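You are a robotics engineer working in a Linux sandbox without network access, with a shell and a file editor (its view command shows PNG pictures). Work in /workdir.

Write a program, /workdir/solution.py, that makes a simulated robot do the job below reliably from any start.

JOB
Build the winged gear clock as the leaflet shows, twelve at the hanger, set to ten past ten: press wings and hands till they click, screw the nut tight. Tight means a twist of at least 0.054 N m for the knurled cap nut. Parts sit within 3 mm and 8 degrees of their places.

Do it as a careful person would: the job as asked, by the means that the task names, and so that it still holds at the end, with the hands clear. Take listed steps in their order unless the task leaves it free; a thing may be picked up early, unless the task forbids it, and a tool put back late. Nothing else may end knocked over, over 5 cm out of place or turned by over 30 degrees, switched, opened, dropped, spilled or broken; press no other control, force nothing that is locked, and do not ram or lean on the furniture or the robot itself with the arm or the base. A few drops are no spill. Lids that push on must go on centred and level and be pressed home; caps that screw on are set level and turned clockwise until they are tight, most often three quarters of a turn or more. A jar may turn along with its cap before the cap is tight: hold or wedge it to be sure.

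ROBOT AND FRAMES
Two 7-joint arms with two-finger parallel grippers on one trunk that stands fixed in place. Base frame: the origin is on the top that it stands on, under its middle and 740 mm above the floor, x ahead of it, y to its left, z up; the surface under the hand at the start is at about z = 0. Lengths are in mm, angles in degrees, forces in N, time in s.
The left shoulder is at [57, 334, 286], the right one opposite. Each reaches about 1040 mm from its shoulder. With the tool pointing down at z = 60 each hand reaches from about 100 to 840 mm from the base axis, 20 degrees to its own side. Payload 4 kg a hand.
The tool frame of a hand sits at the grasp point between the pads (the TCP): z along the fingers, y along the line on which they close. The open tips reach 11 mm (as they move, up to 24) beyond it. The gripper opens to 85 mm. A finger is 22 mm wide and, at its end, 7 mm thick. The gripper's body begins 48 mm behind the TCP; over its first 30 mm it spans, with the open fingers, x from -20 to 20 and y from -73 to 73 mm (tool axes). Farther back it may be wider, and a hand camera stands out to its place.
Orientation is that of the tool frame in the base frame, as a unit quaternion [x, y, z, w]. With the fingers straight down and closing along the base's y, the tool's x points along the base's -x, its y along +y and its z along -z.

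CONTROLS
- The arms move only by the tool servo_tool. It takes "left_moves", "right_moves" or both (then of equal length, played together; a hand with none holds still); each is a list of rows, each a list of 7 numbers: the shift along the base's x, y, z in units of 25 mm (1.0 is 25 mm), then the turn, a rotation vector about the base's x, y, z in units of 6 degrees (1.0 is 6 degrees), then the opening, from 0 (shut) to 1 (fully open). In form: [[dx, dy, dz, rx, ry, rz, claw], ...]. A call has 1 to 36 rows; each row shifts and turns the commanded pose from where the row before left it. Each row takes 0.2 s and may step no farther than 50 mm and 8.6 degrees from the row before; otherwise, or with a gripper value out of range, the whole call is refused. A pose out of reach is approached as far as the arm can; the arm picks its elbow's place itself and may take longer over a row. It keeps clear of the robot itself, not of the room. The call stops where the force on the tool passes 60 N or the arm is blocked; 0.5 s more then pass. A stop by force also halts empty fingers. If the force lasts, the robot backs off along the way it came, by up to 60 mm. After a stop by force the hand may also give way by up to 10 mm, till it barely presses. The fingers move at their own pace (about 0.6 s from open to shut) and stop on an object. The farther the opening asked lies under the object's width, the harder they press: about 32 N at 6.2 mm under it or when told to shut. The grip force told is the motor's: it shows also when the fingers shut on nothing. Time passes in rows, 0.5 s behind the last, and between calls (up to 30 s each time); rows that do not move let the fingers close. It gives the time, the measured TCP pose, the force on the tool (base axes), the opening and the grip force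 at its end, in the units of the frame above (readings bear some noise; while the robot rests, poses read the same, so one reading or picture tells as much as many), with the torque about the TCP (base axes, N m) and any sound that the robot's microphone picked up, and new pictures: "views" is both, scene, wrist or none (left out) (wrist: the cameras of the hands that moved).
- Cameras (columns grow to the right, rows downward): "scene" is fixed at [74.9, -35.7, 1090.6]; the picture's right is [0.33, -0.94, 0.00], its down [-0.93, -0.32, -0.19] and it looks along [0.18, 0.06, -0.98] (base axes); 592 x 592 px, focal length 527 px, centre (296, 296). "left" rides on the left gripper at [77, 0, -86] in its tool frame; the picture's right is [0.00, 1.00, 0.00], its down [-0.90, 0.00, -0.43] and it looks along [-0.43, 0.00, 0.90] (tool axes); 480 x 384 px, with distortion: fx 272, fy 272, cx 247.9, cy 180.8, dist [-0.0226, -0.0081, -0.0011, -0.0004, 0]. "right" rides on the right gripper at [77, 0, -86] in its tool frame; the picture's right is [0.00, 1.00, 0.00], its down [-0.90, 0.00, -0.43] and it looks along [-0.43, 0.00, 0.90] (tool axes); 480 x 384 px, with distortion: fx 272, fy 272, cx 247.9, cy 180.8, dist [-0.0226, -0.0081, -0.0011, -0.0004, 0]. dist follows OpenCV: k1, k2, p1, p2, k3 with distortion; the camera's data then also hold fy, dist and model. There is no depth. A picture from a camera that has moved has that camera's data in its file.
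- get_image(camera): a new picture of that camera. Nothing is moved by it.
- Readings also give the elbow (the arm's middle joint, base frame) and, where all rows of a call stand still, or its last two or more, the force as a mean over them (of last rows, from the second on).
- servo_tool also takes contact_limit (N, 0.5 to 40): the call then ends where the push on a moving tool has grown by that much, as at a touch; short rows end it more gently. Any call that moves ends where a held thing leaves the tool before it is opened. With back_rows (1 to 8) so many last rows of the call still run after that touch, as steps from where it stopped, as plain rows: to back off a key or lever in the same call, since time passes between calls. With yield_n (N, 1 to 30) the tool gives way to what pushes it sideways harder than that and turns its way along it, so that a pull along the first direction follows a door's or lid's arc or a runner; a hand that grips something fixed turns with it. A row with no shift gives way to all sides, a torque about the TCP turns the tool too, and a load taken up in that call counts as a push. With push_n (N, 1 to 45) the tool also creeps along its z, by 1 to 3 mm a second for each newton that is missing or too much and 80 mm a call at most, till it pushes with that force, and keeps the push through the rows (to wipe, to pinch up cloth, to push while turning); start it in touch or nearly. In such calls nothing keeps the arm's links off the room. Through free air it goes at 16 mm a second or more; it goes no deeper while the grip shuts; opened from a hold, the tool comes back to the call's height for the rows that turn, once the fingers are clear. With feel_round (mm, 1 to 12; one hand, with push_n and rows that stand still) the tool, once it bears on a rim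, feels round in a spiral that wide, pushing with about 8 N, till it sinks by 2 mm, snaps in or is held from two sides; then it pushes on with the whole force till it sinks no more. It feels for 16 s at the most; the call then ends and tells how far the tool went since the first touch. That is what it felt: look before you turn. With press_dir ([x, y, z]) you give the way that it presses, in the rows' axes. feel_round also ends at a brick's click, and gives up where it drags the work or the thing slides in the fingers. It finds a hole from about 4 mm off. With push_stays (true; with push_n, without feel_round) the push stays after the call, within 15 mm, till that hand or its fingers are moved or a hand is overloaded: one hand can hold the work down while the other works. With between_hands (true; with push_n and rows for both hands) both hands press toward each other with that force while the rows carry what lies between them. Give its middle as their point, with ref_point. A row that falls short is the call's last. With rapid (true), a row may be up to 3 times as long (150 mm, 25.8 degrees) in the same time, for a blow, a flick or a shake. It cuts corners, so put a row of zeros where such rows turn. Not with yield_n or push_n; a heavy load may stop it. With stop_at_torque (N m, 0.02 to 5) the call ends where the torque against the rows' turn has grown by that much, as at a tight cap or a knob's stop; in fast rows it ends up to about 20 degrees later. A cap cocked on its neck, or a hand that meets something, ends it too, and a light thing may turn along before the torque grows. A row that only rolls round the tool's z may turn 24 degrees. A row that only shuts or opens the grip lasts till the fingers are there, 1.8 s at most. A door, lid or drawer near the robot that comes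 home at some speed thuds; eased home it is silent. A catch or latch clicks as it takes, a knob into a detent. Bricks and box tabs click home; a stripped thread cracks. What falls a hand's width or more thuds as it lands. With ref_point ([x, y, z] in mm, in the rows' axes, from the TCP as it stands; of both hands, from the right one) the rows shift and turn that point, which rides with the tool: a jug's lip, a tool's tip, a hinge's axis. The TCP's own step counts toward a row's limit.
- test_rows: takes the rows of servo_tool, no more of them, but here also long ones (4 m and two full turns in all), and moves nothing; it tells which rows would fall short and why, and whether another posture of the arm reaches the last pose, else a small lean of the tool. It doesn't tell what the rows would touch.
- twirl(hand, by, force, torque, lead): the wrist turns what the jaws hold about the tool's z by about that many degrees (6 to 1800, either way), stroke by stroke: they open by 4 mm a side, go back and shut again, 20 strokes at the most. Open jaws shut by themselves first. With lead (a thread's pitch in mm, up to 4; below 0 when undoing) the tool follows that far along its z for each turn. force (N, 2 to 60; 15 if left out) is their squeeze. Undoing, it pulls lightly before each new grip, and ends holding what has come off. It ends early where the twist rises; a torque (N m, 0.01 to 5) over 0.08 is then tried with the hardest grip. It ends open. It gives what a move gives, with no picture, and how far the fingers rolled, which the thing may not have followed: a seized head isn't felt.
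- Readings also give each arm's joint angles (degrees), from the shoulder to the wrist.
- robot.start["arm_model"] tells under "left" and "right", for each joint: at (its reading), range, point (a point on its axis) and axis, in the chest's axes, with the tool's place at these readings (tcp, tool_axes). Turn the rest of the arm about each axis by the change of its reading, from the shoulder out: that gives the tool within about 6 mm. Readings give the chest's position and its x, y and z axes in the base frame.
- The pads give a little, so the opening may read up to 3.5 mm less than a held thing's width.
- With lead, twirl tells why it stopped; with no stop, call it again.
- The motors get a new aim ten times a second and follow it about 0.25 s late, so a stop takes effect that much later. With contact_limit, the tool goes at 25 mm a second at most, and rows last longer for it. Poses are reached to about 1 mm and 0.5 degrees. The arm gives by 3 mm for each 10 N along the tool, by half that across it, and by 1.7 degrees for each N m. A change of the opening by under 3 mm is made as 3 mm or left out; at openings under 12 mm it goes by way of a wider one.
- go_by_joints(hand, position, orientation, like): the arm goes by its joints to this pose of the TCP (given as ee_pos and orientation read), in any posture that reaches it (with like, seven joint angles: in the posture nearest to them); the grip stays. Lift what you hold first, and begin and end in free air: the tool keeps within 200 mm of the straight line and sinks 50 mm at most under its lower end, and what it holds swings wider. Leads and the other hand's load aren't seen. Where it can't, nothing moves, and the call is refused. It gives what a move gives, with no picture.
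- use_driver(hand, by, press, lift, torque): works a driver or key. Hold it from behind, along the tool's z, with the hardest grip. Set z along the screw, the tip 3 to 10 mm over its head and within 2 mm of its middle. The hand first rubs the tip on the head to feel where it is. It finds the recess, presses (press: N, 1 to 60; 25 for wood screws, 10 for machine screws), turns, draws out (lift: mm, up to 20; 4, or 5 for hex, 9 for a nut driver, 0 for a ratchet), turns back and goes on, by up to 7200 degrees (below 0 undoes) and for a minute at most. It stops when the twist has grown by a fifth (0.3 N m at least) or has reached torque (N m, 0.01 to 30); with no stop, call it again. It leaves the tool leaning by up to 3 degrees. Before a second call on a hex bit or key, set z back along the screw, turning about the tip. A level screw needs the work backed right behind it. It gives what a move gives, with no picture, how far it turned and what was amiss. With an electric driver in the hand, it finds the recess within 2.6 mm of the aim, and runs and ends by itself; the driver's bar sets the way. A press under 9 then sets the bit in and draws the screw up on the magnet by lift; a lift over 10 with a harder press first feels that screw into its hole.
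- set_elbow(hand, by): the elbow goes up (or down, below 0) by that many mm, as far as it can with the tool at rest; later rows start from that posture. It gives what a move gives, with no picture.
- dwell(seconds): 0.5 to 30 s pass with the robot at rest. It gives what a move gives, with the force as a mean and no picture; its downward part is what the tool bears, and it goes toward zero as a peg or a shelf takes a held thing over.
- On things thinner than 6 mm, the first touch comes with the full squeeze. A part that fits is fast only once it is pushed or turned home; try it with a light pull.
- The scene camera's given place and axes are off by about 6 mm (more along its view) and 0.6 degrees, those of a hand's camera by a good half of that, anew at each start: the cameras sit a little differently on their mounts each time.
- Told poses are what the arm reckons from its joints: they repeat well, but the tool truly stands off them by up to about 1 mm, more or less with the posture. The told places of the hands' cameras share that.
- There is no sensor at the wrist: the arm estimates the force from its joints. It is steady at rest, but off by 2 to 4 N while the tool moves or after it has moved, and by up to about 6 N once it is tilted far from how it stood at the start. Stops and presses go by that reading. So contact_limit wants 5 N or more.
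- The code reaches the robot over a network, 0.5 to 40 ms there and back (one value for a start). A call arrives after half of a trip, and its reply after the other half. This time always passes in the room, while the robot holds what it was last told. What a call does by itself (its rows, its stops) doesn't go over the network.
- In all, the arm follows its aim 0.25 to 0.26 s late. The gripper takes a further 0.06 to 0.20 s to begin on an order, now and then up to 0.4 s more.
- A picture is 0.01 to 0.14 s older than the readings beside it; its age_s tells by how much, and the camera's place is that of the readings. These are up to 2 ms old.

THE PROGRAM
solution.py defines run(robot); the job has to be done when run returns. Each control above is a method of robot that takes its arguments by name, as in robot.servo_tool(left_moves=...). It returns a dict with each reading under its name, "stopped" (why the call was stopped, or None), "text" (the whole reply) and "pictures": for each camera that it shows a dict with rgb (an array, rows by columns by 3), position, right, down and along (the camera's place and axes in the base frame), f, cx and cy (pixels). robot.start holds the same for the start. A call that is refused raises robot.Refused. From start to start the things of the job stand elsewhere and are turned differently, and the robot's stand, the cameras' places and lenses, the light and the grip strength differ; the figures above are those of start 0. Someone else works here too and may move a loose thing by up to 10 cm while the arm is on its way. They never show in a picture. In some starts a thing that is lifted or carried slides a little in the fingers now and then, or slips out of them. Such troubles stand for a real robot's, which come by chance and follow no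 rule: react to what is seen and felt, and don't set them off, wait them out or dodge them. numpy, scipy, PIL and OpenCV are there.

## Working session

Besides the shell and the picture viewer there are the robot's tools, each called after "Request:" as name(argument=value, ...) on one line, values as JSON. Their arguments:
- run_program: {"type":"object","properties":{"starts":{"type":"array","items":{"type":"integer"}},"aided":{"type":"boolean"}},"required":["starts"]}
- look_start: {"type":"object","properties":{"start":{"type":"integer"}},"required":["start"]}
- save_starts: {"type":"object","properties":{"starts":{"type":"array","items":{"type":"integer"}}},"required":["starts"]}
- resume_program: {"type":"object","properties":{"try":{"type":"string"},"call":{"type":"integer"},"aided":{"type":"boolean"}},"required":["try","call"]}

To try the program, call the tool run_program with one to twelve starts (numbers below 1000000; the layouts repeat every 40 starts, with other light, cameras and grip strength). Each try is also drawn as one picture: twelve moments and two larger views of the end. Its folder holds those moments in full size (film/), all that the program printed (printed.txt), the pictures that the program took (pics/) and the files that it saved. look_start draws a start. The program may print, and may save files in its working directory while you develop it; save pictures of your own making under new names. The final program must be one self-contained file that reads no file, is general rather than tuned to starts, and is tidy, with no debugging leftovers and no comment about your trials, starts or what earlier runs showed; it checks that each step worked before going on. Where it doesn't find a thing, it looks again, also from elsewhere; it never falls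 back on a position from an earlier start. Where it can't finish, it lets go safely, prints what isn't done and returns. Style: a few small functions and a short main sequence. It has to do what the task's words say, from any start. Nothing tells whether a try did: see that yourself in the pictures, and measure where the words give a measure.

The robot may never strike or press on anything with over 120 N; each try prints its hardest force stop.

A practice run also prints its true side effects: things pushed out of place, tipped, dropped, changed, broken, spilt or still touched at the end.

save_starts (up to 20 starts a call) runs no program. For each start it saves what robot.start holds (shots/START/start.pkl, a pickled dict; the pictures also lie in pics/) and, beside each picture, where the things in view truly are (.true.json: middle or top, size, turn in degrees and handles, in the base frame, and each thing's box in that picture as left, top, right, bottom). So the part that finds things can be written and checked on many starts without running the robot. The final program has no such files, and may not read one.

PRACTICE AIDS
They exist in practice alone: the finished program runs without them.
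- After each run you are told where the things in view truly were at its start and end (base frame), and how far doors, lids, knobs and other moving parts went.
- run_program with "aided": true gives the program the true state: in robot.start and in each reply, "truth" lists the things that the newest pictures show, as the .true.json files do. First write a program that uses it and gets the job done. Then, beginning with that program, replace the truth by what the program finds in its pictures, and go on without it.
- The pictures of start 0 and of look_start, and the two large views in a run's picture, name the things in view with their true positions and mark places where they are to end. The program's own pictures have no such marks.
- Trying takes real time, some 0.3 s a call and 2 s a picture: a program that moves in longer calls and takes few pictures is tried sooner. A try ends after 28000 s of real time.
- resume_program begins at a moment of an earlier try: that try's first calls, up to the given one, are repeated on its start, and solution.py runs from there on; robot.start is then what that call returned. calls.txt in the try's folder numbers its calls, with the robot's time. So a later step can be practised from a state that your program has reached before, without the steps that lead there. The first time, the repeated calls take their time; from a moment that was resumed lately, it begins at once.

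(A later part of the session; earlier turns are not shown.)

```bash
cd /workdir; cat src/a_base.py src/b_shapes.py
```

```text
"""Builds the winged gear clock with two arms and their hand cameras."""
import contextlib
import copy
import functools
import itertools
import operator

import cv2
import numpy as np
from scipy.spatial import ConvexHull, cKDTree
from scipy.spatial.transform import Rotation

# ---------------------------------------------------------------- frames (4 x 4 matrices; mm and degrees)

UP = np.array([0.0, 0.0, 1.0])


def frame(at=(0, 0, 0), turn=(0, 0, 0)):
    """Frames from origins and rotation vectors; either may be a stack."""
    at, turn = np.broadcast_arrays(np.asarray(at, float), np.asarray(turn, float))
    out = np.zeros(at.shape[:-1] + (4, 4))
    out[..., :3, :3] = Rotation.from_rotvec(np.radians(turn).reshape(-1, 3)).as_matrix().reshape(at.shape + (3,))
    out[..., :3, 3], out[..., 3, 3] = at, 1
    return out


def spin(angle, axis=2):
    return frame(turn=np.multiply.outer(angle, np.eye(3)[axis]))


def moved(pose, by):
    """The pose shifted along the base's axes."""
    return frame(by) @ pose


def apply(pose, points):
    return np.asarray(points, float) @ np.swapaxes(pose[..., :3, :3], -1, -2) + pose[..., None, :3, 3]


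def origin(pose):
    return pose[..., :3, 3]


def turn_of(pose):
    return Rotation.from_matrix(pose[..., :3, :3]).as_rotvec(degrees=True)


def yaw_of(pose):
    return np.degrees(np.arctan2(pose[..., 1, 0] - pose[..., 0, 1], pose[..., 0, 0] + pose[..., 1, 1]))


def tilt_of(pose):
    return np.degrees(np.arccos(np.clip(pose[..., 2, 2], -1, 1)))


def lean_of(pose):
    """The shortest turn that takes the base's z to the pose's z."""
    return turn_of(pose @ spin(-yaw_of(pose)))


def wrap(angle, period=360):
    return (angle + period / 2) % period - period / 2


def unit(v):
    return v / (length(v)[..., None] + 1e-9)


def length(v):
    return np.linalg.norm(v, axis=-1)


def polar(radius, angle):
    angle = np.radians(angle)
    return np.stack([radius * np.cos(angle), radius * np.sin(angle)], -1)


def combinations(*choices):
    """Every way to pick one value of each choice, as one array for each choice."""
    return np.reshape(np.meshgrid(*choices), (len(choices), -1))


inv, first = np.linalg.inv, operator.itemgetter(0)
DOWN = spin(180, 1)


# ---------------------------------------------------------------- shapes
# An edge sample is a row: point, tangent, the normals of its two faces, and how well it shows when both are seen.

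def arc(radius, start=0, end=360, at=(0, 0), step=1.8):
    return at + polar(radius, np.linspace(start, end, int(np.radians(abs(end - start)) * radius / step) + 3))


def edge(path, height, facing=1, step=2.0, crease=0.5):
    """Samples of a top (facing 1) or bottom edge; the body lies to the left of the path."""
    rows, path = [], np.asarray(path, float)
    for a, b in zip(path, path[1:]):
        count, (dx, dy) = max(1, round(length(b - a) / step)), unit(b - a)
        rows += [[*(a + (b - a) * (k + 0.5) / count), height, dx, dy, 0, 0, 0, facing, dy, -dx, 0, crease]
                 for k in range(count)]
    return np.array(rows)


def mark(path, height, facing=1, step=2.0):
    """Samples of a line that shows whenever its face does."""
    return edge(path, height, facing, step) * np.r_[np.ones(9), np.zeros(4)]


def slab(path, bottom, top, step=2.0, crease=0.5):
    return np.vstack([edge(path, top, 1, step, crease), edge(path, bottom, -1, step, crease)])


def flanks(radius, bottom, top, ribs=0.0):
    """Samples of the outline that an upright cylinder shows from any side."""
    return np.array([[*polar(radius, angle), z, *UP, *polar(1, angle - 12), 0, *polar(1, angle + 12), 0, ribs]
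                     for angle in range(0, 360, 24) for z in np.arange(bottom + 1.5, top - 1, 2.5)])


def hub(radius, bottom, top):
    return np.vstack([edge(arc(radius), top, crease=0.7), flanks(radius, bottom, top)])


def mirrored(rows):
    return rows * np.r_[np.tile((-1, 1, 1), 4), 1]


def placed(rows, pose):
    return np.c_[apply(pose, rows[:, :3]), (rows[:, 3:12].reshape(-1, 3) @ pose[:3, :3].T).reshape(-1, 9), rows[:, 12]]


def grid(half_x, half_y, step):
    return np.mgrid[-half_x:half_x + 0.1:step, -half_y:half_y + 0.1:step].reshape(2, -1).T


def raised(points, height):
    return np.c_[points, np.broadcast_to(height, len(points))]


def gear_edges(radius, teeth, spokes):
    corners = np.arange(4 * teeth + 1)
    rows = [slab(polar(radius - 2.4 * np.isin(corners % 4, (0, 3)), corners * 90 / teeth), 0, 3, 3), hub(7, 3, 12),
            mark(arc(2.3, step=1.2), 12), mark(arc(2.3, step=1.2), 0, -1)]
    for start, end in itertools.pairwise(np.linspace(0, 360, spokes + 1)):
        window = [polar(8, end - 10.5), *arc(radius - 5, end - 7.2, start + 7.2, step=3), polar(8, start + 10.5)]
        rows.append(slab(window, 0, 3, 3))
    return np.vstack(rows)


def hand_edges(radius, bore, blade):
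    side = slab(blade, 0, 1.8, crease=0)
    return np.vstack([side, mirrored(side), hub(radius, 0, 8), edge(arc(radius, 110, 430), 0, -1, crease=0.3),
                      mark(arc(bore), 8), mark(arc(bore), 0, -1)])


def wing_edges():
    trailing = [(4.6, -7), (10.2, -10), (15.2, -11.5), (19.3, -11.3), (23.7, -9.8), (28.2, -7.3), (32.7, -3.5),
                (37.2, 1), (41.5, 6.8), (45, 13.2), (47.9, 20.2), (51.9, 29), (56.9, 44)]
    leading = [(55.6, 45.5), (45.9, 40.8), (28.4, 33.1), (20.6, 29.9), (14.8, 26.7), (9.9, 22.2), (5.1, 15.9), (2.2, 9)]
    rib = [(6.2, 10), (12.6, 19.9), (16.6, 23.3), (21.6, 25.8), (29.6, 29.6), (51.5, 41.6)]
    feathers = [(12.2, -0.7, 19.6, -10.7), (15.2, 1.2, 24, -9.4), (18.6, 3.1, 28.6, -6.8), (22.4, 5.7, 33, -2.8),
                (26.9, 8.8, 37.7, 1.9), (31.8, 12, 41.6, 7.6), (36.9, 15.6, 45, 13.6), (41.4, 20.4, 47.8, 20.7),
                (15.6, 10.6, 20.7, 4), (19, 13, 25, 6.1), (22.9, 15.9, 28.6, 9), (27.1, 18.2, 33, 12.5),
                (31.4, 20.4, 37.1, 16.1), (35.4, 23.8, 40.3, 20.7)]
    sides = [line + side * unit(line[1] - line[0])[::-1] * (1, -1)
             for line in np.reshape(feathers, (-1, 2, 2)) for side in (-1.35, 1.35)]
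    return np.vstack([slab(trailing, 1.5, 2.5, crease=0), slab(leading, 1.5, 2.7, crease=0), mark(rib, 3.2), hub(7.4, 3, 11.2),
                      edge(arc(7.6), 0, -1), mark(arc(2.3, step=1), 0, -1)] + [mark(line, 2.7, step=3.5) for line in sides])


def nut_edges():
    return np.vstack([edge(arc(8.8), 11.6, crease=0), mark(arc(7.6), 13), flanks(8.8, 0, 12, 0.6), edge(arc(8.8), 0, -1),
                      mark(arc(2.6, step=0.8), 0, -1)])


def ring_edges():
    strokes = {"I": [(0, 0)], "V": [(0, -3.6), (0, 3.6)], "X": [(-3.5, 3.5), (3.5, -3.5)]}
    rows = [slab(arc(76, step=4), 0, 11, 5), slab(arc(58, 360, 0, step=4), 0, 11, 5)]
    for hour, numeral in enumerate("XII I II III IV V VI VII VIII IX X XI".split()):
        widths = np.array([3.5 if letter == "I" else 8 for letter in numeral])
        for letter, middle in zip(numeral, np.cumsum(widths) - widths / 2 - widths.sum() / 2):
            for (foot, head), side in itertools.product(strokes[letter], (middle - 0.7, middle + 0.7)):
                rows.append(mark(apply(spin(-30 * hour), [(side + foot, 62, 0), (side + head, 73, 0)])[:, :2], 11, step=3.5))
    return np.vstack(rows)


def plaque_edges():
    outline = [*arc(85.85, -90, -10.7, step=4), *arc(21.85, -90, 90, (96, 6), 2), *arc(85.85, 19, 83, step=4)]
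    side = np.vstack([slab(outline, 2, 16.3, 3, 0), edge(arc(10, -40, 90, (0, 94), 2), 10, crease=0)])
    return np.vstack([side, mirrored(side)])


class Thing:
    """Something to be found: its edges, points on its top, the patches that it hides, and its pose once seen."""

    def __init__(self, name, edges, top=None, patches=None):
        self.name, self.edges, self.pose = name, edges, None
        self.points = edges[:, :3]
        self.top = self.points if top is None else top
        self.patches = [self.points] if patches is None else patches
        self.middle = (self.points.min(0) + self.points.max(0)) / 2
        self.size = length(self.points - self.middle).max()

    @property
    def place(self):
        return apply(self.pose, [self.middle])[0]


class Handle:
    """Where a part can be pinched: the width and height there, frames at its middle with y across it and a cost for each,
    and the radius beyond which the fingers must keep off the part."""

    def __init__(self, width, height, frames, radius, costs=0):
        self.width, self.height, self.frames, self.radius = width, height, frames, radius
        self.costs = np.broadcast_to(costs, len(frames))


class Part(Thing):
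    """A part with its hub (width, height), its seat on the plaque, and how far it sinks onto that.
    The socket is what shows of the seat while that is empty; the rim is a handle for turning the part over.
    A hub with flats is best pinched across those, as it tends to roll off its corners."""

    def __init__(self, name, edges, colour, hub, seat, sink, socket=(), rim=None, symmetry=1, flats=0, band=0, patches=None):
        super().__init__(name, edges, patches=patches)
        self.kind, self.colour, self.band = name.split()[1], colour, band
        self.seat, self.sink, self.symmetry = seat, sink, symmetry
        self.socket = placed(np.reshape(socket, (-1, 13)), seat)
        turn, flip = combinations(np.arange(0, 360, 11.25), (0, 180) if band else 0)
        self.hub = self.handle = Handle(*hub, spin(turn) @ frame((0, band, hub[1] / 2)) @ spin(flip), band + hub[0] / 2 + 0.5,
                                        32 / flats * (turn * flats % 360 != 180) if flats else 0)
        self.rim = rim or self.hub
        self.corners = self.points[ConvexHull(self.points).vertices]
        self.corners = self.corners[::len(self.corners) // 50 + 1]
        self.in_hub = length(self.points[:, :2]) < self.hub.radius
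        self.clicks = self.kind in ("wing", "hand")
        self.handled = self.seated = self.fast = self.askew = False
        self.score, self.bumps, self.drags, self.turns, self.misses = 0, 0, 0, 0, []


def post(at, radius, bottom, top):
    return np.vstack([raised(arc(radius, at=at, step=radius / 2), z) for z in (bottom, top)])


def make_board():
    outline = [(-100, -140), (100, -140), (100, 140), (-100, 140), (-100, -140)]
    return Thing("board", slab(outline, 0, 8, 10), raised(grid(100, 140, 2), 8), [])


def make_leaflet():
    """A card with a row of pictures that leans back; the room kept free round it is wider than the card."""
    lines = [[(-210, 0), (210, 0)]] + [[(x, 0), (x, 160)] for x in (-210, -201, -100.5, 0, 100.5, 201, 210)]
    dials = [arc(52, 0, 140, (-155, 28), 8), arc(51, 0, 180, (-50, 30), 8), arc(23, at=(50, 68), step=8), arc(25, at=(150, 64), step=8)]
    face, room = np.vstack([mark(path, 0, step=8) for path in lines + dials]), grid(220, 100, 2)
    return Thing("leaflet", placed(face, frame((0, -96, 0)) @ spin(62, 0)),
                 raised(room, np.minimum(280, (102 + room[:, 1]) * 2.3)))


def make_plaque(parts):
    plan = grid(118, 104, 1)
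    wood = (length(plan) < 86) | (length(np.c_[np.maximum(np.abs(plan[:, 0]) - 96, 0), plan[:, 1] - 6]) < 22)
    heights = np.where(length(plan) < 56.5, 22.0, 18.0 * wood)
    for part in parts:
        heights[length(plan - origin(part.seat)[:2]) < 2.5] = part.seat[2, 3] + 11
    for radius, height in (7, 39), (4, 47), (3, 64):
        heights[length(plan) <= radius] = height
    pins = [post(origin(part.seat)[:2], 4, 18, part.seat[2, 3] + part.sink) for part in parts]
    return Thing("plaque", np.vstack([plaque_edges()] + [part.socket for part in parts]), raised(plan, heights)[heights > 0],
                 pins + [post((0, 0), 8, 21, 39), post((0, 94), 11, 4, 12)])


def make_gear(name, colour, radius, teeth, spokes, pin, height):
    return Part(name, gear_edges(radius, teeth, spokes), colour, (14, 12), frame((*polar(*pin), height)), 11,
                mark(arc(radius, step=3), 21 - height, step=3),
                Handle(2 * radius - 1, 3, spin(np.arange(0, 360, 10)) @ frame(1.5 * UP), radius + 1), spokes or teeth)


def make_wing(name, edges, side):
    return Part(name, edges, "grey", (16, 12), frame((98 * side, 6, 18)), 7, hub(2.3, 0, 5.5),
                Handle(16, 12, spin(10 * side + np.array([0, 180])) @ frame(6 * UP), 13), flats=16)


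def make_parts():
    """The parts in the leaflet's order; the plaque's y points to the hanger."""
    hour = hand_edges(9, 4.2, [(2, 9), (1.7, 28.5), (6, 32.3), (0, 46.5)])
    minute = hand_edges(7.5, 3.2, [(2.5, 7.5), (2.1, 58), (0, 67)])
    sectors = [np.array([(*polar(r, start + turn), z) for r in (58, 77) for turn in (0, 10, 20) for z in (0, 11)])
               for start in range(0, 360, 20)]
    return [make_gear("steel gear", "grey", 16, 16, 4, (36, -90), 22),
            make_gear("copper gear", "red", 19, 18, 5, (34, 30), 22),
            make_gear("brass gear", "gold", 22, 22, 6, (32, 150), 22),
            Part("numeral ring", ring_edges(), None, (18, 11), frame((0, 0, 18)), 4, slab(arc(56.95, step=4), 2.6, 3, 5, 0),
                 band=67, patches=sectors),
            make_wing("left wing", mirrored(wing_edges()), -1),
            make_wing("right wing", wing_edges(), 1),
            make_gear("black gear", "dark", 13, 12, 0, (40, -50), 26),
            make_gear("verdigris gear", "green", 15, 14, 4, (36, 95), 26),
            Part("hour hand", hour, "dark", (18, 8), frame((0, 0, 39)) @ spin(55), 25, flats=8),
            Part("minute hand", minute, "dark", (15, 8), frame((0, 0, 47)) @ spin(-60), 17, flats=8),
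            Part("cap nut", nut_edges(), "gold", (18, 13), frame((0, 0, 60.5)), 3.5, symmetry=12)]


class Relief:
    """How high the things stand over the table, by the millimetre."""

    def __init__(self, clouds):
        self.heights = np.zeros((900, 2000), np.float32)
        for cloud in clouds:
            np.maximum.at(self.heights, self.cells(cloud), np.float32(cloud[:, 2]))
        self.heights = cv2.dilate(self.heights, np.ones((3, 3)))

    @staticmethod
    def cells(points):
        return (points[..., 0] + 0.5).astype(int).clip(0, 899), (points[..., 1] + 1000.5).astype(int).clip(0, 1999)

    def gap(self, points):
        """How far each point is above what stands under it."""
        return points[..., 2] - self.heights[self.cells(points)]
```

```bash
cd /workdir; cat src/c_vision.py src/d_arm.py
```

```text
# ---------------------------------------------------------------- seeing

RANDOM = np.random.default_rng(0)
FLAT, FREE = np.array([1, 1, 0, 0, 0, 1]), np.ones(6)


def finger_drop(opening):
    """How far the finger tips reach beyond the tool's point."""
    return np.sqrt(57 ** 2 - (opening / 2 - 6) ** 2) - 32.9


def gripper_boxes(opening, shut):
    """The gripper as boxes (low corner, high corner) in the tool's frame, as it goes from one opening to the other."""
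    inner, y, z = shut / 2, opening / 2, finger_drop(shut)
    finger = np.array([[(-11, inner, z - 9), (11, y + 7, z)], [(-11, inner, z - 41), (11, y + 12.5, z - 9)],
                       [(-17, inner, z - 55), (17, y + 34, z - 39)], [(-20, inner, -60), (20, max(y + 34, 60), z - 55)]])
    return np.vstack([finger, np.sort(finger * [1, -1, 1], 1), [[(-22, -73, -78), (22, 73, -48)]]])


def ramp(values, low, high):
    return np.clip((values - low) / (high - low), 0, 1)


def colour_maps(rgb):
    """For each of the parts' colours, how much every pixel's neighbourhood has of it."""
    red, green, blue = cv2.split(cv2.GaussianBlur(np.log(rgb + np.float32(4)), (0, 0), 0.7))
    warm, leafy, light = red - blue, green - (red + blue) / 2, (red + green + blue) / 3
    shade = cv2.morphologyEx(light, cv2.MORPH_CLOSE, np.ones((55, 55))) - light
    neutral = ramp(np.abs(leafy), 0.16, 0.1)
    maps = {"green": ramp(leafy - 0.3 * warm, 0.18, 0.3), "red": ramp(0.25 * warm - leafy, 0.08, 0.15),
            "gold": ramp(leafy + 0.2 * warm, 0.14, 0.24) * ramp(leafy, 0.05, 0.12) * ramp(warm, 0.15, 0.35),
            "dark": neutral * ramp(warm, 0.45, 0.25) * ramp(shade, 0.2, 0.5),
            "grey": neutral * ramp(warm, 0.35, 0.2) * ramp(shade, 0.9, 0.6)}
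    return {name: cv2.dilate(share, np.ones((5, 5))) for name, share in maps.items()}


def edge_fields(rgb):
    """The direction of the edges (as cosine and sine of its double), at three degrees of blur."""
    light = cv2.GaussianBlur(np.sqrt(rgb + np.float32(12)), (0, 0), 0.6)
    light += 1.5 * cv2.GaussianBlur(light - light.mean(2, keepdims=True), (0, 0), 0.6)
    across, down = cv2.Scharr(light, -1, 1, 0) / 32, cv2.Scharr(light, -1, 0, 1) / 32
    field = np.dstack([(down ** 2 - across ** 2).sum(2), -2 * (across * down).sum(2)])
    field /= (cv2.dilate(length(field), np.ones((3, 3))) + 0.1)[..., None]
    return field, cv2.GaussianBlur(field, (0, 0), 1.3) * 1.6, cv2.GaussianBlur(field, (0, 0), 3.5) * 3.5


class View:
    """A picture of a hand's camera, without its distortion."""

    def __init__(self, picture, arm):
        self.arm, self.tool = arm, arm.pose
        self.told = frame(picture["position"])
        self.told[:3, :3] = np.transpose([picture["right"], picture["down"], picture["along"]])
        self.lens = np.array([[picture["f"], 0, picture["cx"] - 0.5], [0, picture["fy"], picture["cy"] - 0.5], [0, 0, 1]])
        size = picture["rgb"].shape[1::-1]
        maps = cv2.initUndistortRectifyMap(self.lens, np.array(picture["dist"]), None, self.lens, size, cv2.CV_32FC1)
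        self.rgb = cv2.remap(picture["rgb"], *maps, cv2.INTER_CUBIC, borderMode=cv2.BORDER_REPLICATE)
        self.fields, self.colours = edge_fields(self.rgb), colour_maps(self.rgb)
        self.clear = np.zeros(size[::-1], np.float32)
        self.clear[3:-3, 3:-3] = 1
        for box in gripper_boxes(arm.width, arm.width):
            self.hide(apply(self.tool, list(itertools.product(*box.T))))

    @property
    def pose(self):
        return self.told @ self.arm.mount

    def pixels(self, points):
        rays = apply(inv(self.pose), points) @ self.lens.T
        return np.float32(rays[..., :2] / np.maximum(rays[..., 2:], 5))

    def shows(self, points):
        return cv2.remap(self.clear, self.pixels(points[None]), None, cv2.INTER_NEAREST)[0] > 0

    def hide(self, points):
        hull = cv2.convexHull(self.pixels(points)).round().astype(np.int32)
        cv2.fillConvexPoly(self.clear, hull, 0)
        cv2.polylines(self.clear, [hull], True, 0, 3)

    def without(self, things):
        """The view with those things hidden."""
        view = copy.copy(self)
        view.clear = self.clear.copy()
        for thing in things:
            for patch in thing.patches:
                view.hide(apply(thing.pose, patch))
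        return view

    def spots(self, height=12):
        """Where edges run in all directions, as rows of a point at the height and a strength."""
        field = self.fields[0] * cv2.erode(self.clear, np.ones((9, 9)))[..., None]
        busy = cv2.GaussianBlur(length(field), (0, 0), 5) - length(cv2.GaussianBlur(field, (0, 0), 5))
        rows, columns = np.nonzero((busy == cv2.dilate(busy, np.ones((15, 15)))) & (busy > 0.12))
        rays = np.c_[columns, rows, np.ones(len(rows))] @ (self.pose[:3, :3] @ inv(self.lens)).T
        return np.c_[origin(self.pose) + rays * (height - self.pose[2, 3]) / rays[:, 2:], busy[rows, columns]]

    def agreement(self, edges, poses, blur, colour):
        """For each pose (in the camera's frame): the summed match of the edges in sight, and how many those are.
        In a search by colour, edges that all run one way count less: any straight line would match them."""
        edges = np.float32(edges)
        lens = np.float32(self.lens @ poses[:, :3]).transpose(1, 0, 2)
        x, y, z = lens[..., :3] @ edges[:, :3].T + lens[..., 3:]
        dx, dy, dz = lens[..., :3] @ edges[:, 3:6].T
        x, y = x / np.maximum(z, 5), y / np.maximum(z, 5)
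        dx, dy = dx - x * dz, dy - y * dz
        eye = np.float32(-origin(poses)[:, None] @ poses[:, :3, :3])[:, 0]
        one, other = (eye @ n.T > (n * edges[:, :3]).sum(1) for n in (edges[:, 6:9], edges[:, 9:12]))
        weight = ((one ^ other) + (one & other) * edges[:, 12]) * cv2.remap(self.clear, x, y, cv2.INTER_NEAREST)
        field = cv2.remap(self.fields[blur], x, y, cv2.INTER_LINEAR)
        cosine, sine = np.stack([dx * dx - dy * dy, 2 * dx * dy]) / (dx * dx + dy * dy + 1)
        along = (field[..., 0] * cosine + field[..., 1] * sine) * weight
        if colour:
            along *= cv2.remap(self.colours[colour], x, y, cv2.INTER_NEAREST)
        one_way = np.hypot((along * cosine).sum(1), (along * sine).sum(1)) if colour else 0
        return along.sum(1) - 0.5 * one_way, weight.sum(1)


def match(edges, poses, views, blur=0, colour=None, mounts=np.eye(4)):
    """How well each pose lays the edges on those of the pictures: about 0 by chance, 1 at best."""
    local = [inv(view.pose @ mounts) @ poses for view in views]
    scores = []
    for some in np.array_split(np.arange(len(poses)), len(poses) * len(edges) // 60000 + 1):
        sums = sum(np.array(view.agreement(edges, seen[some], blur, colour)) for view, seen in zip(views, local))
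        scores.append(sums[0] / (sums[1] + 0.15 * len(edges)))
    return np.concatenate(scores)


def climb(score, spread, rounds=16, count=96):
    """The numbers near zero with the best score, by a cloud of trials that follows the best of them."""
    mean, cover = np.zeros(len(spread)), np.diag(np.square(spread) + 1e-12)
    for _ in range(rounds):
        trials = mean + RANDOM.normal(size=(count, len(mean))) @ np.linalg.cholesky(cover).T
        best = trials[np.argsort(-score(trials))[:count // 6]]
        cover = 0.5 * cover + 0.5 * (best - mean).T @ (best - mean) / len(best)
        mean = best.mean(0)
    return mean


def nudged(thing, poses, steps):
    """The poses shifted, and turned about the thing's middle, by steps in mm at its rim."""
    middle = apply(poses, [thing.middle])[..., 0, :]
    return frame(middle + steps[..., :3], steps[..., 3:] * 57 / thing.size) @ moved(poses, -middle)


def search(thing, views, seeds, spread, blur=1, colour=None, doubt=lambda poses: 0):
    """The best pose that grows from the seeds, and its score; doubt takes points off for unlikely poses."""
    def score(poses, blur=0, stride=1):
        return match(thing.edges[::stride], poses, views, blur, colour) - doubt(poses)

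    poses = seeds[np.argsort(-score(seeds, blur, 3))]
    for keep, share, most in (160, 1, 2), (100, 0.8, 2), (60, 0.6, 1), (30, 0.5, 1), (12, 0.35, 0), (6, 0.25, 0):
        steps = RANDOM.normal(size=(len(poses[:keep]), 40, 6)) * spread * share
        steps[:, 0] = 0
        trials = nudged(thing, poses[:keep, None], steps)
        scores = score(trials.reshape(-1, 4, 4), min(blur, most)).reshape(-1, 40)
        poses = trials[np.arange(len(scores)), scores.argmax(1)][np.argsort(-scores.max(1))]
    poses = np.array([nudged(thing, pose, climb(lambda steps: score(nudged(thing, pose, steps)), spread * 0.25))
                      for pose in poses[:3]])
    scores = score(poses)
    return poses[scores.argmax()], scores.max()


def strewn(low, high, count):
    """Level poses spread evenly between two corners (x, y, z, yaw)."""
    values = RANDOM.uniform(low, high, (count, 4))
    return frame(values[:, :3], values[:, 3:] * UP)


def resting_poses(part, spot, relief, scatter, overturned, count=16000):
    """Ways in which a part may lie about the spot: flat, leaning off an edge or on its side; or else upside down."""
    on_side = 0.2 * (part.kind in ("hand", "nut"))
    kind = np.where(overturned, 3, RANDOM.choice(3, count, p=(0.6 - on_side, 0.4, on_side)))
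    tilt = np.choose(kind, (0, RANDOM.uniform(3, 40, count), 90, RANDOM.uniform(120, 190, count).clip(0, 180)))
    yaw, way = RANDOM.uniform(0, 360, (2, count))
    poses = spin(yaw) @ spin(tilt, 1) @ spin(np.where(kind == 2, way // 180 * 180, way))
    anchor = part.middle * np.c_[RANDOM.uniform(-0.6, 1.6, (count, 1)).clip(0).repeat(2, 1), np.ones(count)]
    poses = moved(poses, spot + RANDOM.normal(size=(count, 3)) * scatter - apply(poses, anchor[:, None])[:, 0])
    return moved(poses, -relief.gap(apply(poses, part.corners)).min(1)[:, None] * UP)


def unrest(part, poses, relief):
    """Points off for a part that would float, sink into what it lies on, or lean."""
    corners, tilt = apply(poses, part.corners), tilt_of(poses)
    gaps = relief.gap(corners)
    floating, sunk = gaps.min(1).clip(0), -np.partition(gaps, 3, axis=1)[:, 3].clip(None, 0)
    level = (np.ptp(corners[..., 2] - gaps, axis=1) < 1) & (tilt < 45)
    leaning = np.where(tilt > 105, 1 + 5 * ramp(tilt, 123, 118), ramp(np.abs(wrap(tilt, 90)), 0, 6))
    return 0.06 * ramp(floating, 1, 8) + 0.12 * ramp(sunk, 1, 7) + (0.02 + 0.04 * level) * leaning


def calibrate(arm, plaque, views):
    """Finds how the camera sits on the hand, from the plaque as it shows from several sides."""
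    def poses(steps):
        return plaque.pose @ frame(steps[..., :3] * [1, 1, 0], steps[..., :3] * [0, 0, 0.6])

    def mounts(steps):
        return frame(steps[..., 3:6] + 200 * UP, steps[..., 6:] * 0.2) @ frame(-200 * UP)

    for blur, spread in (2, 3), (1, 1.5), (0, 1):
        steps = climb(lambda steps: match(plaque.edges, poses(steps), views, blur, mounts=mounts(steps))
                      - 0.03 * length(turn_of(arm.mount @ mounts(steps))) ** 2, [spread] * 9, 40, 144)
        plaque.pose, arm.mount = poses(steps), arm.mount @ mounts(steps)


def track_plaque(plaque, views):
    """The plaque's pose and its score, from as much of it as is in sight, where it is thought not to have moved much."""
    def doubt(poses):
        change = inv(plaque.pose) @ poses
        return 0.02 * np.log1p(poses[:, 2, 3] ** 2) + 0.01 * np.log1p((length(origin(change)) ** 2 + yaw_of(change) ** 2) / 2)

    seen = np.any([view.shows(apply(plaque.pose, plaque.edges[:, :3])) for view in views], 0)
    if seen.sum() < 30:
        return plaque.pose, 0
    steps = RANDOM.standard_cauchy((1500, 3)).clip(-6, 6)
    return search(Thing("plaque", plaque.edges[seen]), views, plaque.pose @ frame(steps * (2, 2, 0), steps * (0, 0, 2)),
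                  FLAT * 1.5 + (0, 0, 1, 0, 0, 0), 1, doubt=doubt)


def find_plaque(plaque, views, low, high):
    """The plaque's pose and its score, anywhere between the two corners."""
    pose, _ = search(plaque, views, strewn((*low, 0, 0), (*high, 0, 360), 40000), FLAT * 4, 2)
    return search(plaque, views, pose @ spin(np.arange(0, 360, 3)), FLAT * 3, 2)


def read_numerals(ring, pose, views):
    """The ring's pose, turned so that the model's strokes lie on the darkest print."""
    turned, ink, seen = pose @ spin(np.arange(0, 360, 0.5)), 0, 1
    for view in views:
        pixels = view.pixels(apply(turned, ring.points[np.abs(length(ring.points[:, :2]) - ring.band) < 7]))
        light = np.log(view.rgb.mean(2, dtype=np.float32) + 4)
        ink += cv2.remap(cv2.morphologyEx(light, cv2.MORPH_BLACKHAT, np.ones((9, 9))) * view.clear, pixels, None, 1).sum(1)
        seen += cv2.remap(view.clear, pixels, None, 1).sum(1)
    return turned[np.argmax(ink / seen)]


def is_whole(part, pose, views):
    """Whether both the hub and the rest of the part show at the pose."""
    return all(match(part.edges[some], pose[None], views, 0, part.colour)[0] > 0.1
               for some in (part.in_hub, ~part.in_hub) if some.any())


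def fit_lying(part, views, spot, support, overturned=False):
    """The pose of a small part that lies about the spot, and its score. One that was handled may lie either way up."""
    fits = []
    for scatter in RANDOM.uniform(2, 14, (16000, 1)), 3:
        seeds = resting_poses(part, apply(fits[0][0], [part.middle])[0] if fits else spot, support, scatter, overturned)
        fits.append(search(part, views, seeds, FREE * 1.5, 1, part.colour, lambda poses: unrest(part, poses, support)))
        if fits[0][1] < 0.08 and not part.handled:
            break
    if part.handled and not overturned:
        fits.append(fit_lying(part, views, spot, support, True))
    return max(fits, key=lambda fit: fit[1])


def fit_ring(ring, views, seeds):
    pose, _ = search(ring, views, seeds, FLAT * 2 + 1.5, 2)
    return search(ring, views, read_numerals(ring, pose, views)[None], FREE, 0)


def fit_held(part, grasp, view):
    """The grasp as it truly is, since a part may slide, tip or turn between the pads, and its score."""
    hub = np.r_[unit(origin(grasp)[:2]) * part.band, part.hub.height / 2]
    expected = inv(grasp) @ frame(hub)
    sight = unit(origin(expected) - origin(inv(view.tool) @ view.pose))

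    def doubt(poses):
        change = inv(view.tool) @ poses @ frame(hub) - expected
        return 0.015 * np.log1p(np.c_[origin(change) / (1.5, 1, 2), change[:, :3, 2] / (0.06, 0.02, 0.07),
                                      length(change[:, :3, 0]) / 0.15] ** 2).sum(1) + 0.015 * np.abs(origin(change) @ sight)

    slips = RANDOM.standard_t(3, (6000, 6)) * (1.2, 0.5, 1.5, 0.5, 3, 1 if part.band else 6)
    seeds = frame(origin(expected) + slips[:, :3], slips[:, 3:] * (1, 1, 0)) @ moved(expected, -origin(expected))
    pose, score = search(part, [view], view.tool @ seeds @ spin(slips[:, 5]) @ frame(-hub), FREE * 0.8, 1, doubt=doubt)
    return inv(pose) @ view.tool, score


# ---------------------------------------------------------------- arms

UPPER_ARM, FOREARM, HAND, JAWS = 420.8, 314.4, 309.5, 85.0
CARRY_CLEARANCE, SWING_HEIGHT = 80, 140
FINGER_TIPS = combinations((-11, 11), (-50, 50), 24).T
CAMERA = frame((77, 0, -86), (0, -25.5, 0)) @ spin(90)


class Setback(Exception):
    """A step did not work; it may be tried again."""


class Arm:
    """One arm, kept in the posture with the elbow up, so that it stays off the walls."""

    def __init__(self, robot, side):
        self.robot, self.side = robot, side
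        self.sign = 1 if side == "left" else -1
        self.shoulder = np.add(robot.start["chest position"], robot.start["arm_model"][side]["point"][0]) + 128.3 * UP
        self.mount = np.eye(4)
        self.opening, self.sounds, self.load = JAWS, "", FINGER_TIPS
        self.read(robot.start)
        self.aim = self.pose
        self.park = self.outward(0, 330, 480) if side == "left" else self.outward(-70, 300, 400)

    def read(self, reply):
        self.pose = frame(reply[self.side + "_ee_pos"],
                          Rotation.from_quat(reply[self.side + "_orientation"]).as_rotvec(degrees=True))
        self.width, self.joints = reply[self.side + "_gripper_width"], reply[self.side + "_joint angles"]
        self.sounds += str(reply.get("heard") or "")
        return reply

    @property
    def holding(self):
        return self.load is not FINGER_TIPS

    def view(self):
        reply = self.robot.get_image(camera=self.side)
        self.sounds += str(reply.get("heard") or "")
        return View(reply["pictures"][self.side], self)

    def posture(self, pose):
        """The joint angles, near enough, that bring the tool to the pose, and the wrist's distance."""
        wrist = origin(pose) - HAND * pose[..., :3, 2] - self.shoulder
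        span, bearing = length(wrist), np.degrees(np.arctan2(wrist[..., 1], wrist[..., 0]))

        def corner(a, b, c):
            return np.degrees(np.arccos(np.clip((a * a + b * b - c * c) / (2 * a * b), -1, 1)))

        lift = np.degrees(np.arccos(wrist[..., 2] / span)) - corner(UPPER_ARM, span, FOREARM)
        elbow = 180 - corner(UPPER_ARM, FOREARM, span)
        local = spin(-bearing) @ pose
        bend = np.degrees(np.arctan2(local[..., 0, 2], local[..., 2, 2])) % 360 - lift - elbow
        roll = 180 - yaw_of(local @ DOWN) % 360
        return np.stack([-self.sign * bearing, lift, 0 * lift, elbow, 0 * lift, bend, self.sign * roll], -1), span

    def strain(self, pose):
        """How awkward the pose is for the arm; infinite where it is out of reach."""
        joints, span = self.posture(pose)
        bearing = np.radians(-self.sign * joints[..., 0])
        aside = np.degrees(np.abs(pose[..., 1, 2] * np.cos(bearing) - pose[..., 0, 2] * np.sin(bearing)))
        bend, roll = np.abs(joints[..., 5]), np.abs(joints[..., 6]) + aside * 30 / (np.abs(joints[..., 5]) + 20)
        fine = (span > 254) & (span < 722) & (bend < 110) & (roll < 155) & (np.abs(joints[..., 0]) < 115)
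        return np.where(fine, (roll / 155) ** 4 + (aside / 30) ** 2 + np.exp((254 - span) / 15)
                        + np.exp((span - 722) / 25), np.inf)

    def rows(self, poses):
        """Rows that lead from the present aim through the poses."""
        rows, last = [], self.aim
        for pose in poses:
            shift, turn = origin(pose) - origin(last), turn_of(pose @ inv(last))
            count = int(max(length(shift) / 45, length(turn) / 8.4)) + 1
            rows += [np.r_[shift / count / 25, turn / count / 6, self.opening / JAWS].tolist()] * count
            last = pose
        return rows

    def move(self, *poses, opening=None, **options):
        """Leads the tool through the poses; tells whether nothing stopped it."""
        self.opening = self.opening if opening is None else float(np.clip(opening, 0, JAWS))
        rows = self.rows(poses or [self.aim])
        self.aim = poses[-1] if poses else self.aim
        for start in range(0, len(rows), 36):
            reply = self.read(self.robot.servo_tool(**{self.side + "_moves": rows[start:start + 36]}, **options))
            if reply["stopped"] or "push_n" in options:
                self.aim = self.pose
                break
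        return not reply["stopped"]

    def rise(self, by):
        return self.move(moved(self.aim, by * UP))

    def reach(self, goal, opening=None):
        """Moves straight to the goal through free air, and makes sure that it gets there."""
        for _ in range(3):
            if not self.move(goal, goal, opening=opening):
                break
            if length(origin(self.pose) - origin(goal)) < 2.5 and length(turn_of(self.pose @ inv(goal))) < 2:
                return
            self.aim = self.pose
        raise Setback("the arm stopped on its way")

    def feel(self, goal, limit=6):
        """Moves straight to the goal, but stops at a touch; returns how far short of the goal that was."""
        way = unit(origin(goal) - origin(self.aim))
        if self.move(goal, contact_limit=limit):
            return 0
        short = (origin(goal) - origin(self.pose)) @ way
        self.aim = moved(goal, -short * way)
        return short

    def push(self, force):
        self.move(*[self.aim] * 6, push_n=force, press_dir=[0, 0, -1])

    def swing(self, goal):
        """Goes by the joints to the goal, in the elbow-up posture."""
        self.read(self.robot.go_by_joints(hand=self.side, position=origin(goal).tolist(),
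                                          orientation=Rotation.from_matrix(goal[:3, :3]).as_quat().tolist(),
                                          like=self.posture(goal)[0].tolist()))
        self.aim = self.pose
        if length(origin(self.pose) - origin(goal)) > 10:
            raise Setback("the arm stopped on its way")

    def route(self, start, goal, stride):
        """Poses on the straight way to the goal, bent round the shoulder, that unwind the wrist evenly."""
        ends = start, goal
        rolls = [self.sign * self.posture(pose)[0][6] for pose in ends]
        leans = [lean_of(pose @ DOWN) for pose in ends]
        count = int(max(length(origin(goal) - origin(start)), 2 * abs(rolls[1] - rolls[0])) / stride) + 1
        poses = []
        for share in np.arange(1, count) / count:
            def between(a, b):
                return a + share * (b - a)

            pose = frame(between(*map(origin, ends)), between(*leans))
            wrist = origin(pose) + HAND * pose[:3, 2] - self.shoulder
            out = np.sqrt(max(0, 258 ** 2 - wrist[2] ** 2)) - length(wrist[:2])
            pose = moved(pose, unit(wrist * [1, 1, 0]) * max(0, out))
            poses.append(pose @ spin(np.degrees(np.arctan2(wrist[1], wrist[0])) + 180 - between(*rolls)) @ DOWN)
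        return poses + [goal]

    def aloft(self, pose):
        """The pose, raised till the fingers and what they hold pass over everything."""
        lack = CARRY_CLEARANCE - apply(pose, self.load)[:, 2].min() if self.holding else SWING_HEIGHT - pose[2, 3]
        return moved(pose, max(0, lack) * UP)

    def travel(self, goal, opening=None):
        """Up, across, and down to the goal. A load goes straight and low; the empty hand goes by the joints."""
        start, over = self.aloft(self.aim), self.aloft(goal)
        if self.holding:
            if not self.move(start, start, *map(self.aloft, self.route(start, over, 130))):
                raise Setback("the arm stopped on its way")
            if abs(self.joints[2]) > 20:
                self.read(self.robot.set_elbow(hand=self.side, by=150))
        else:
            if start[2, 3] > self.aim[2, 3] + 3:
                self.move(start)
            for pose in self.route(start, over, 350):
                self.swing(self.aloft(pose))
        self.reach(goal, opening)

    def twirl(self, by, torque):
        """Screws on what lies between the fingers; tells whether the twist rose to the torque."""
        reply = self.read(self.robot.twirl(hand=self.side, by=by, force=15, torque=torque, lead=0.8))
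        self.aim, self.opening = self.pose, self.width
        return "rose" in str(reply["stopped"])

    def outward(self, bearing, reach, height):
        """The pose with the fingers down and the wrist unwound, at a bearing from the shoulder."""
        return frame(np.r_[self.shoulder[:2] + polar(reach, bearing), height]) @ spin(bearing + 180) @ DOWN
```

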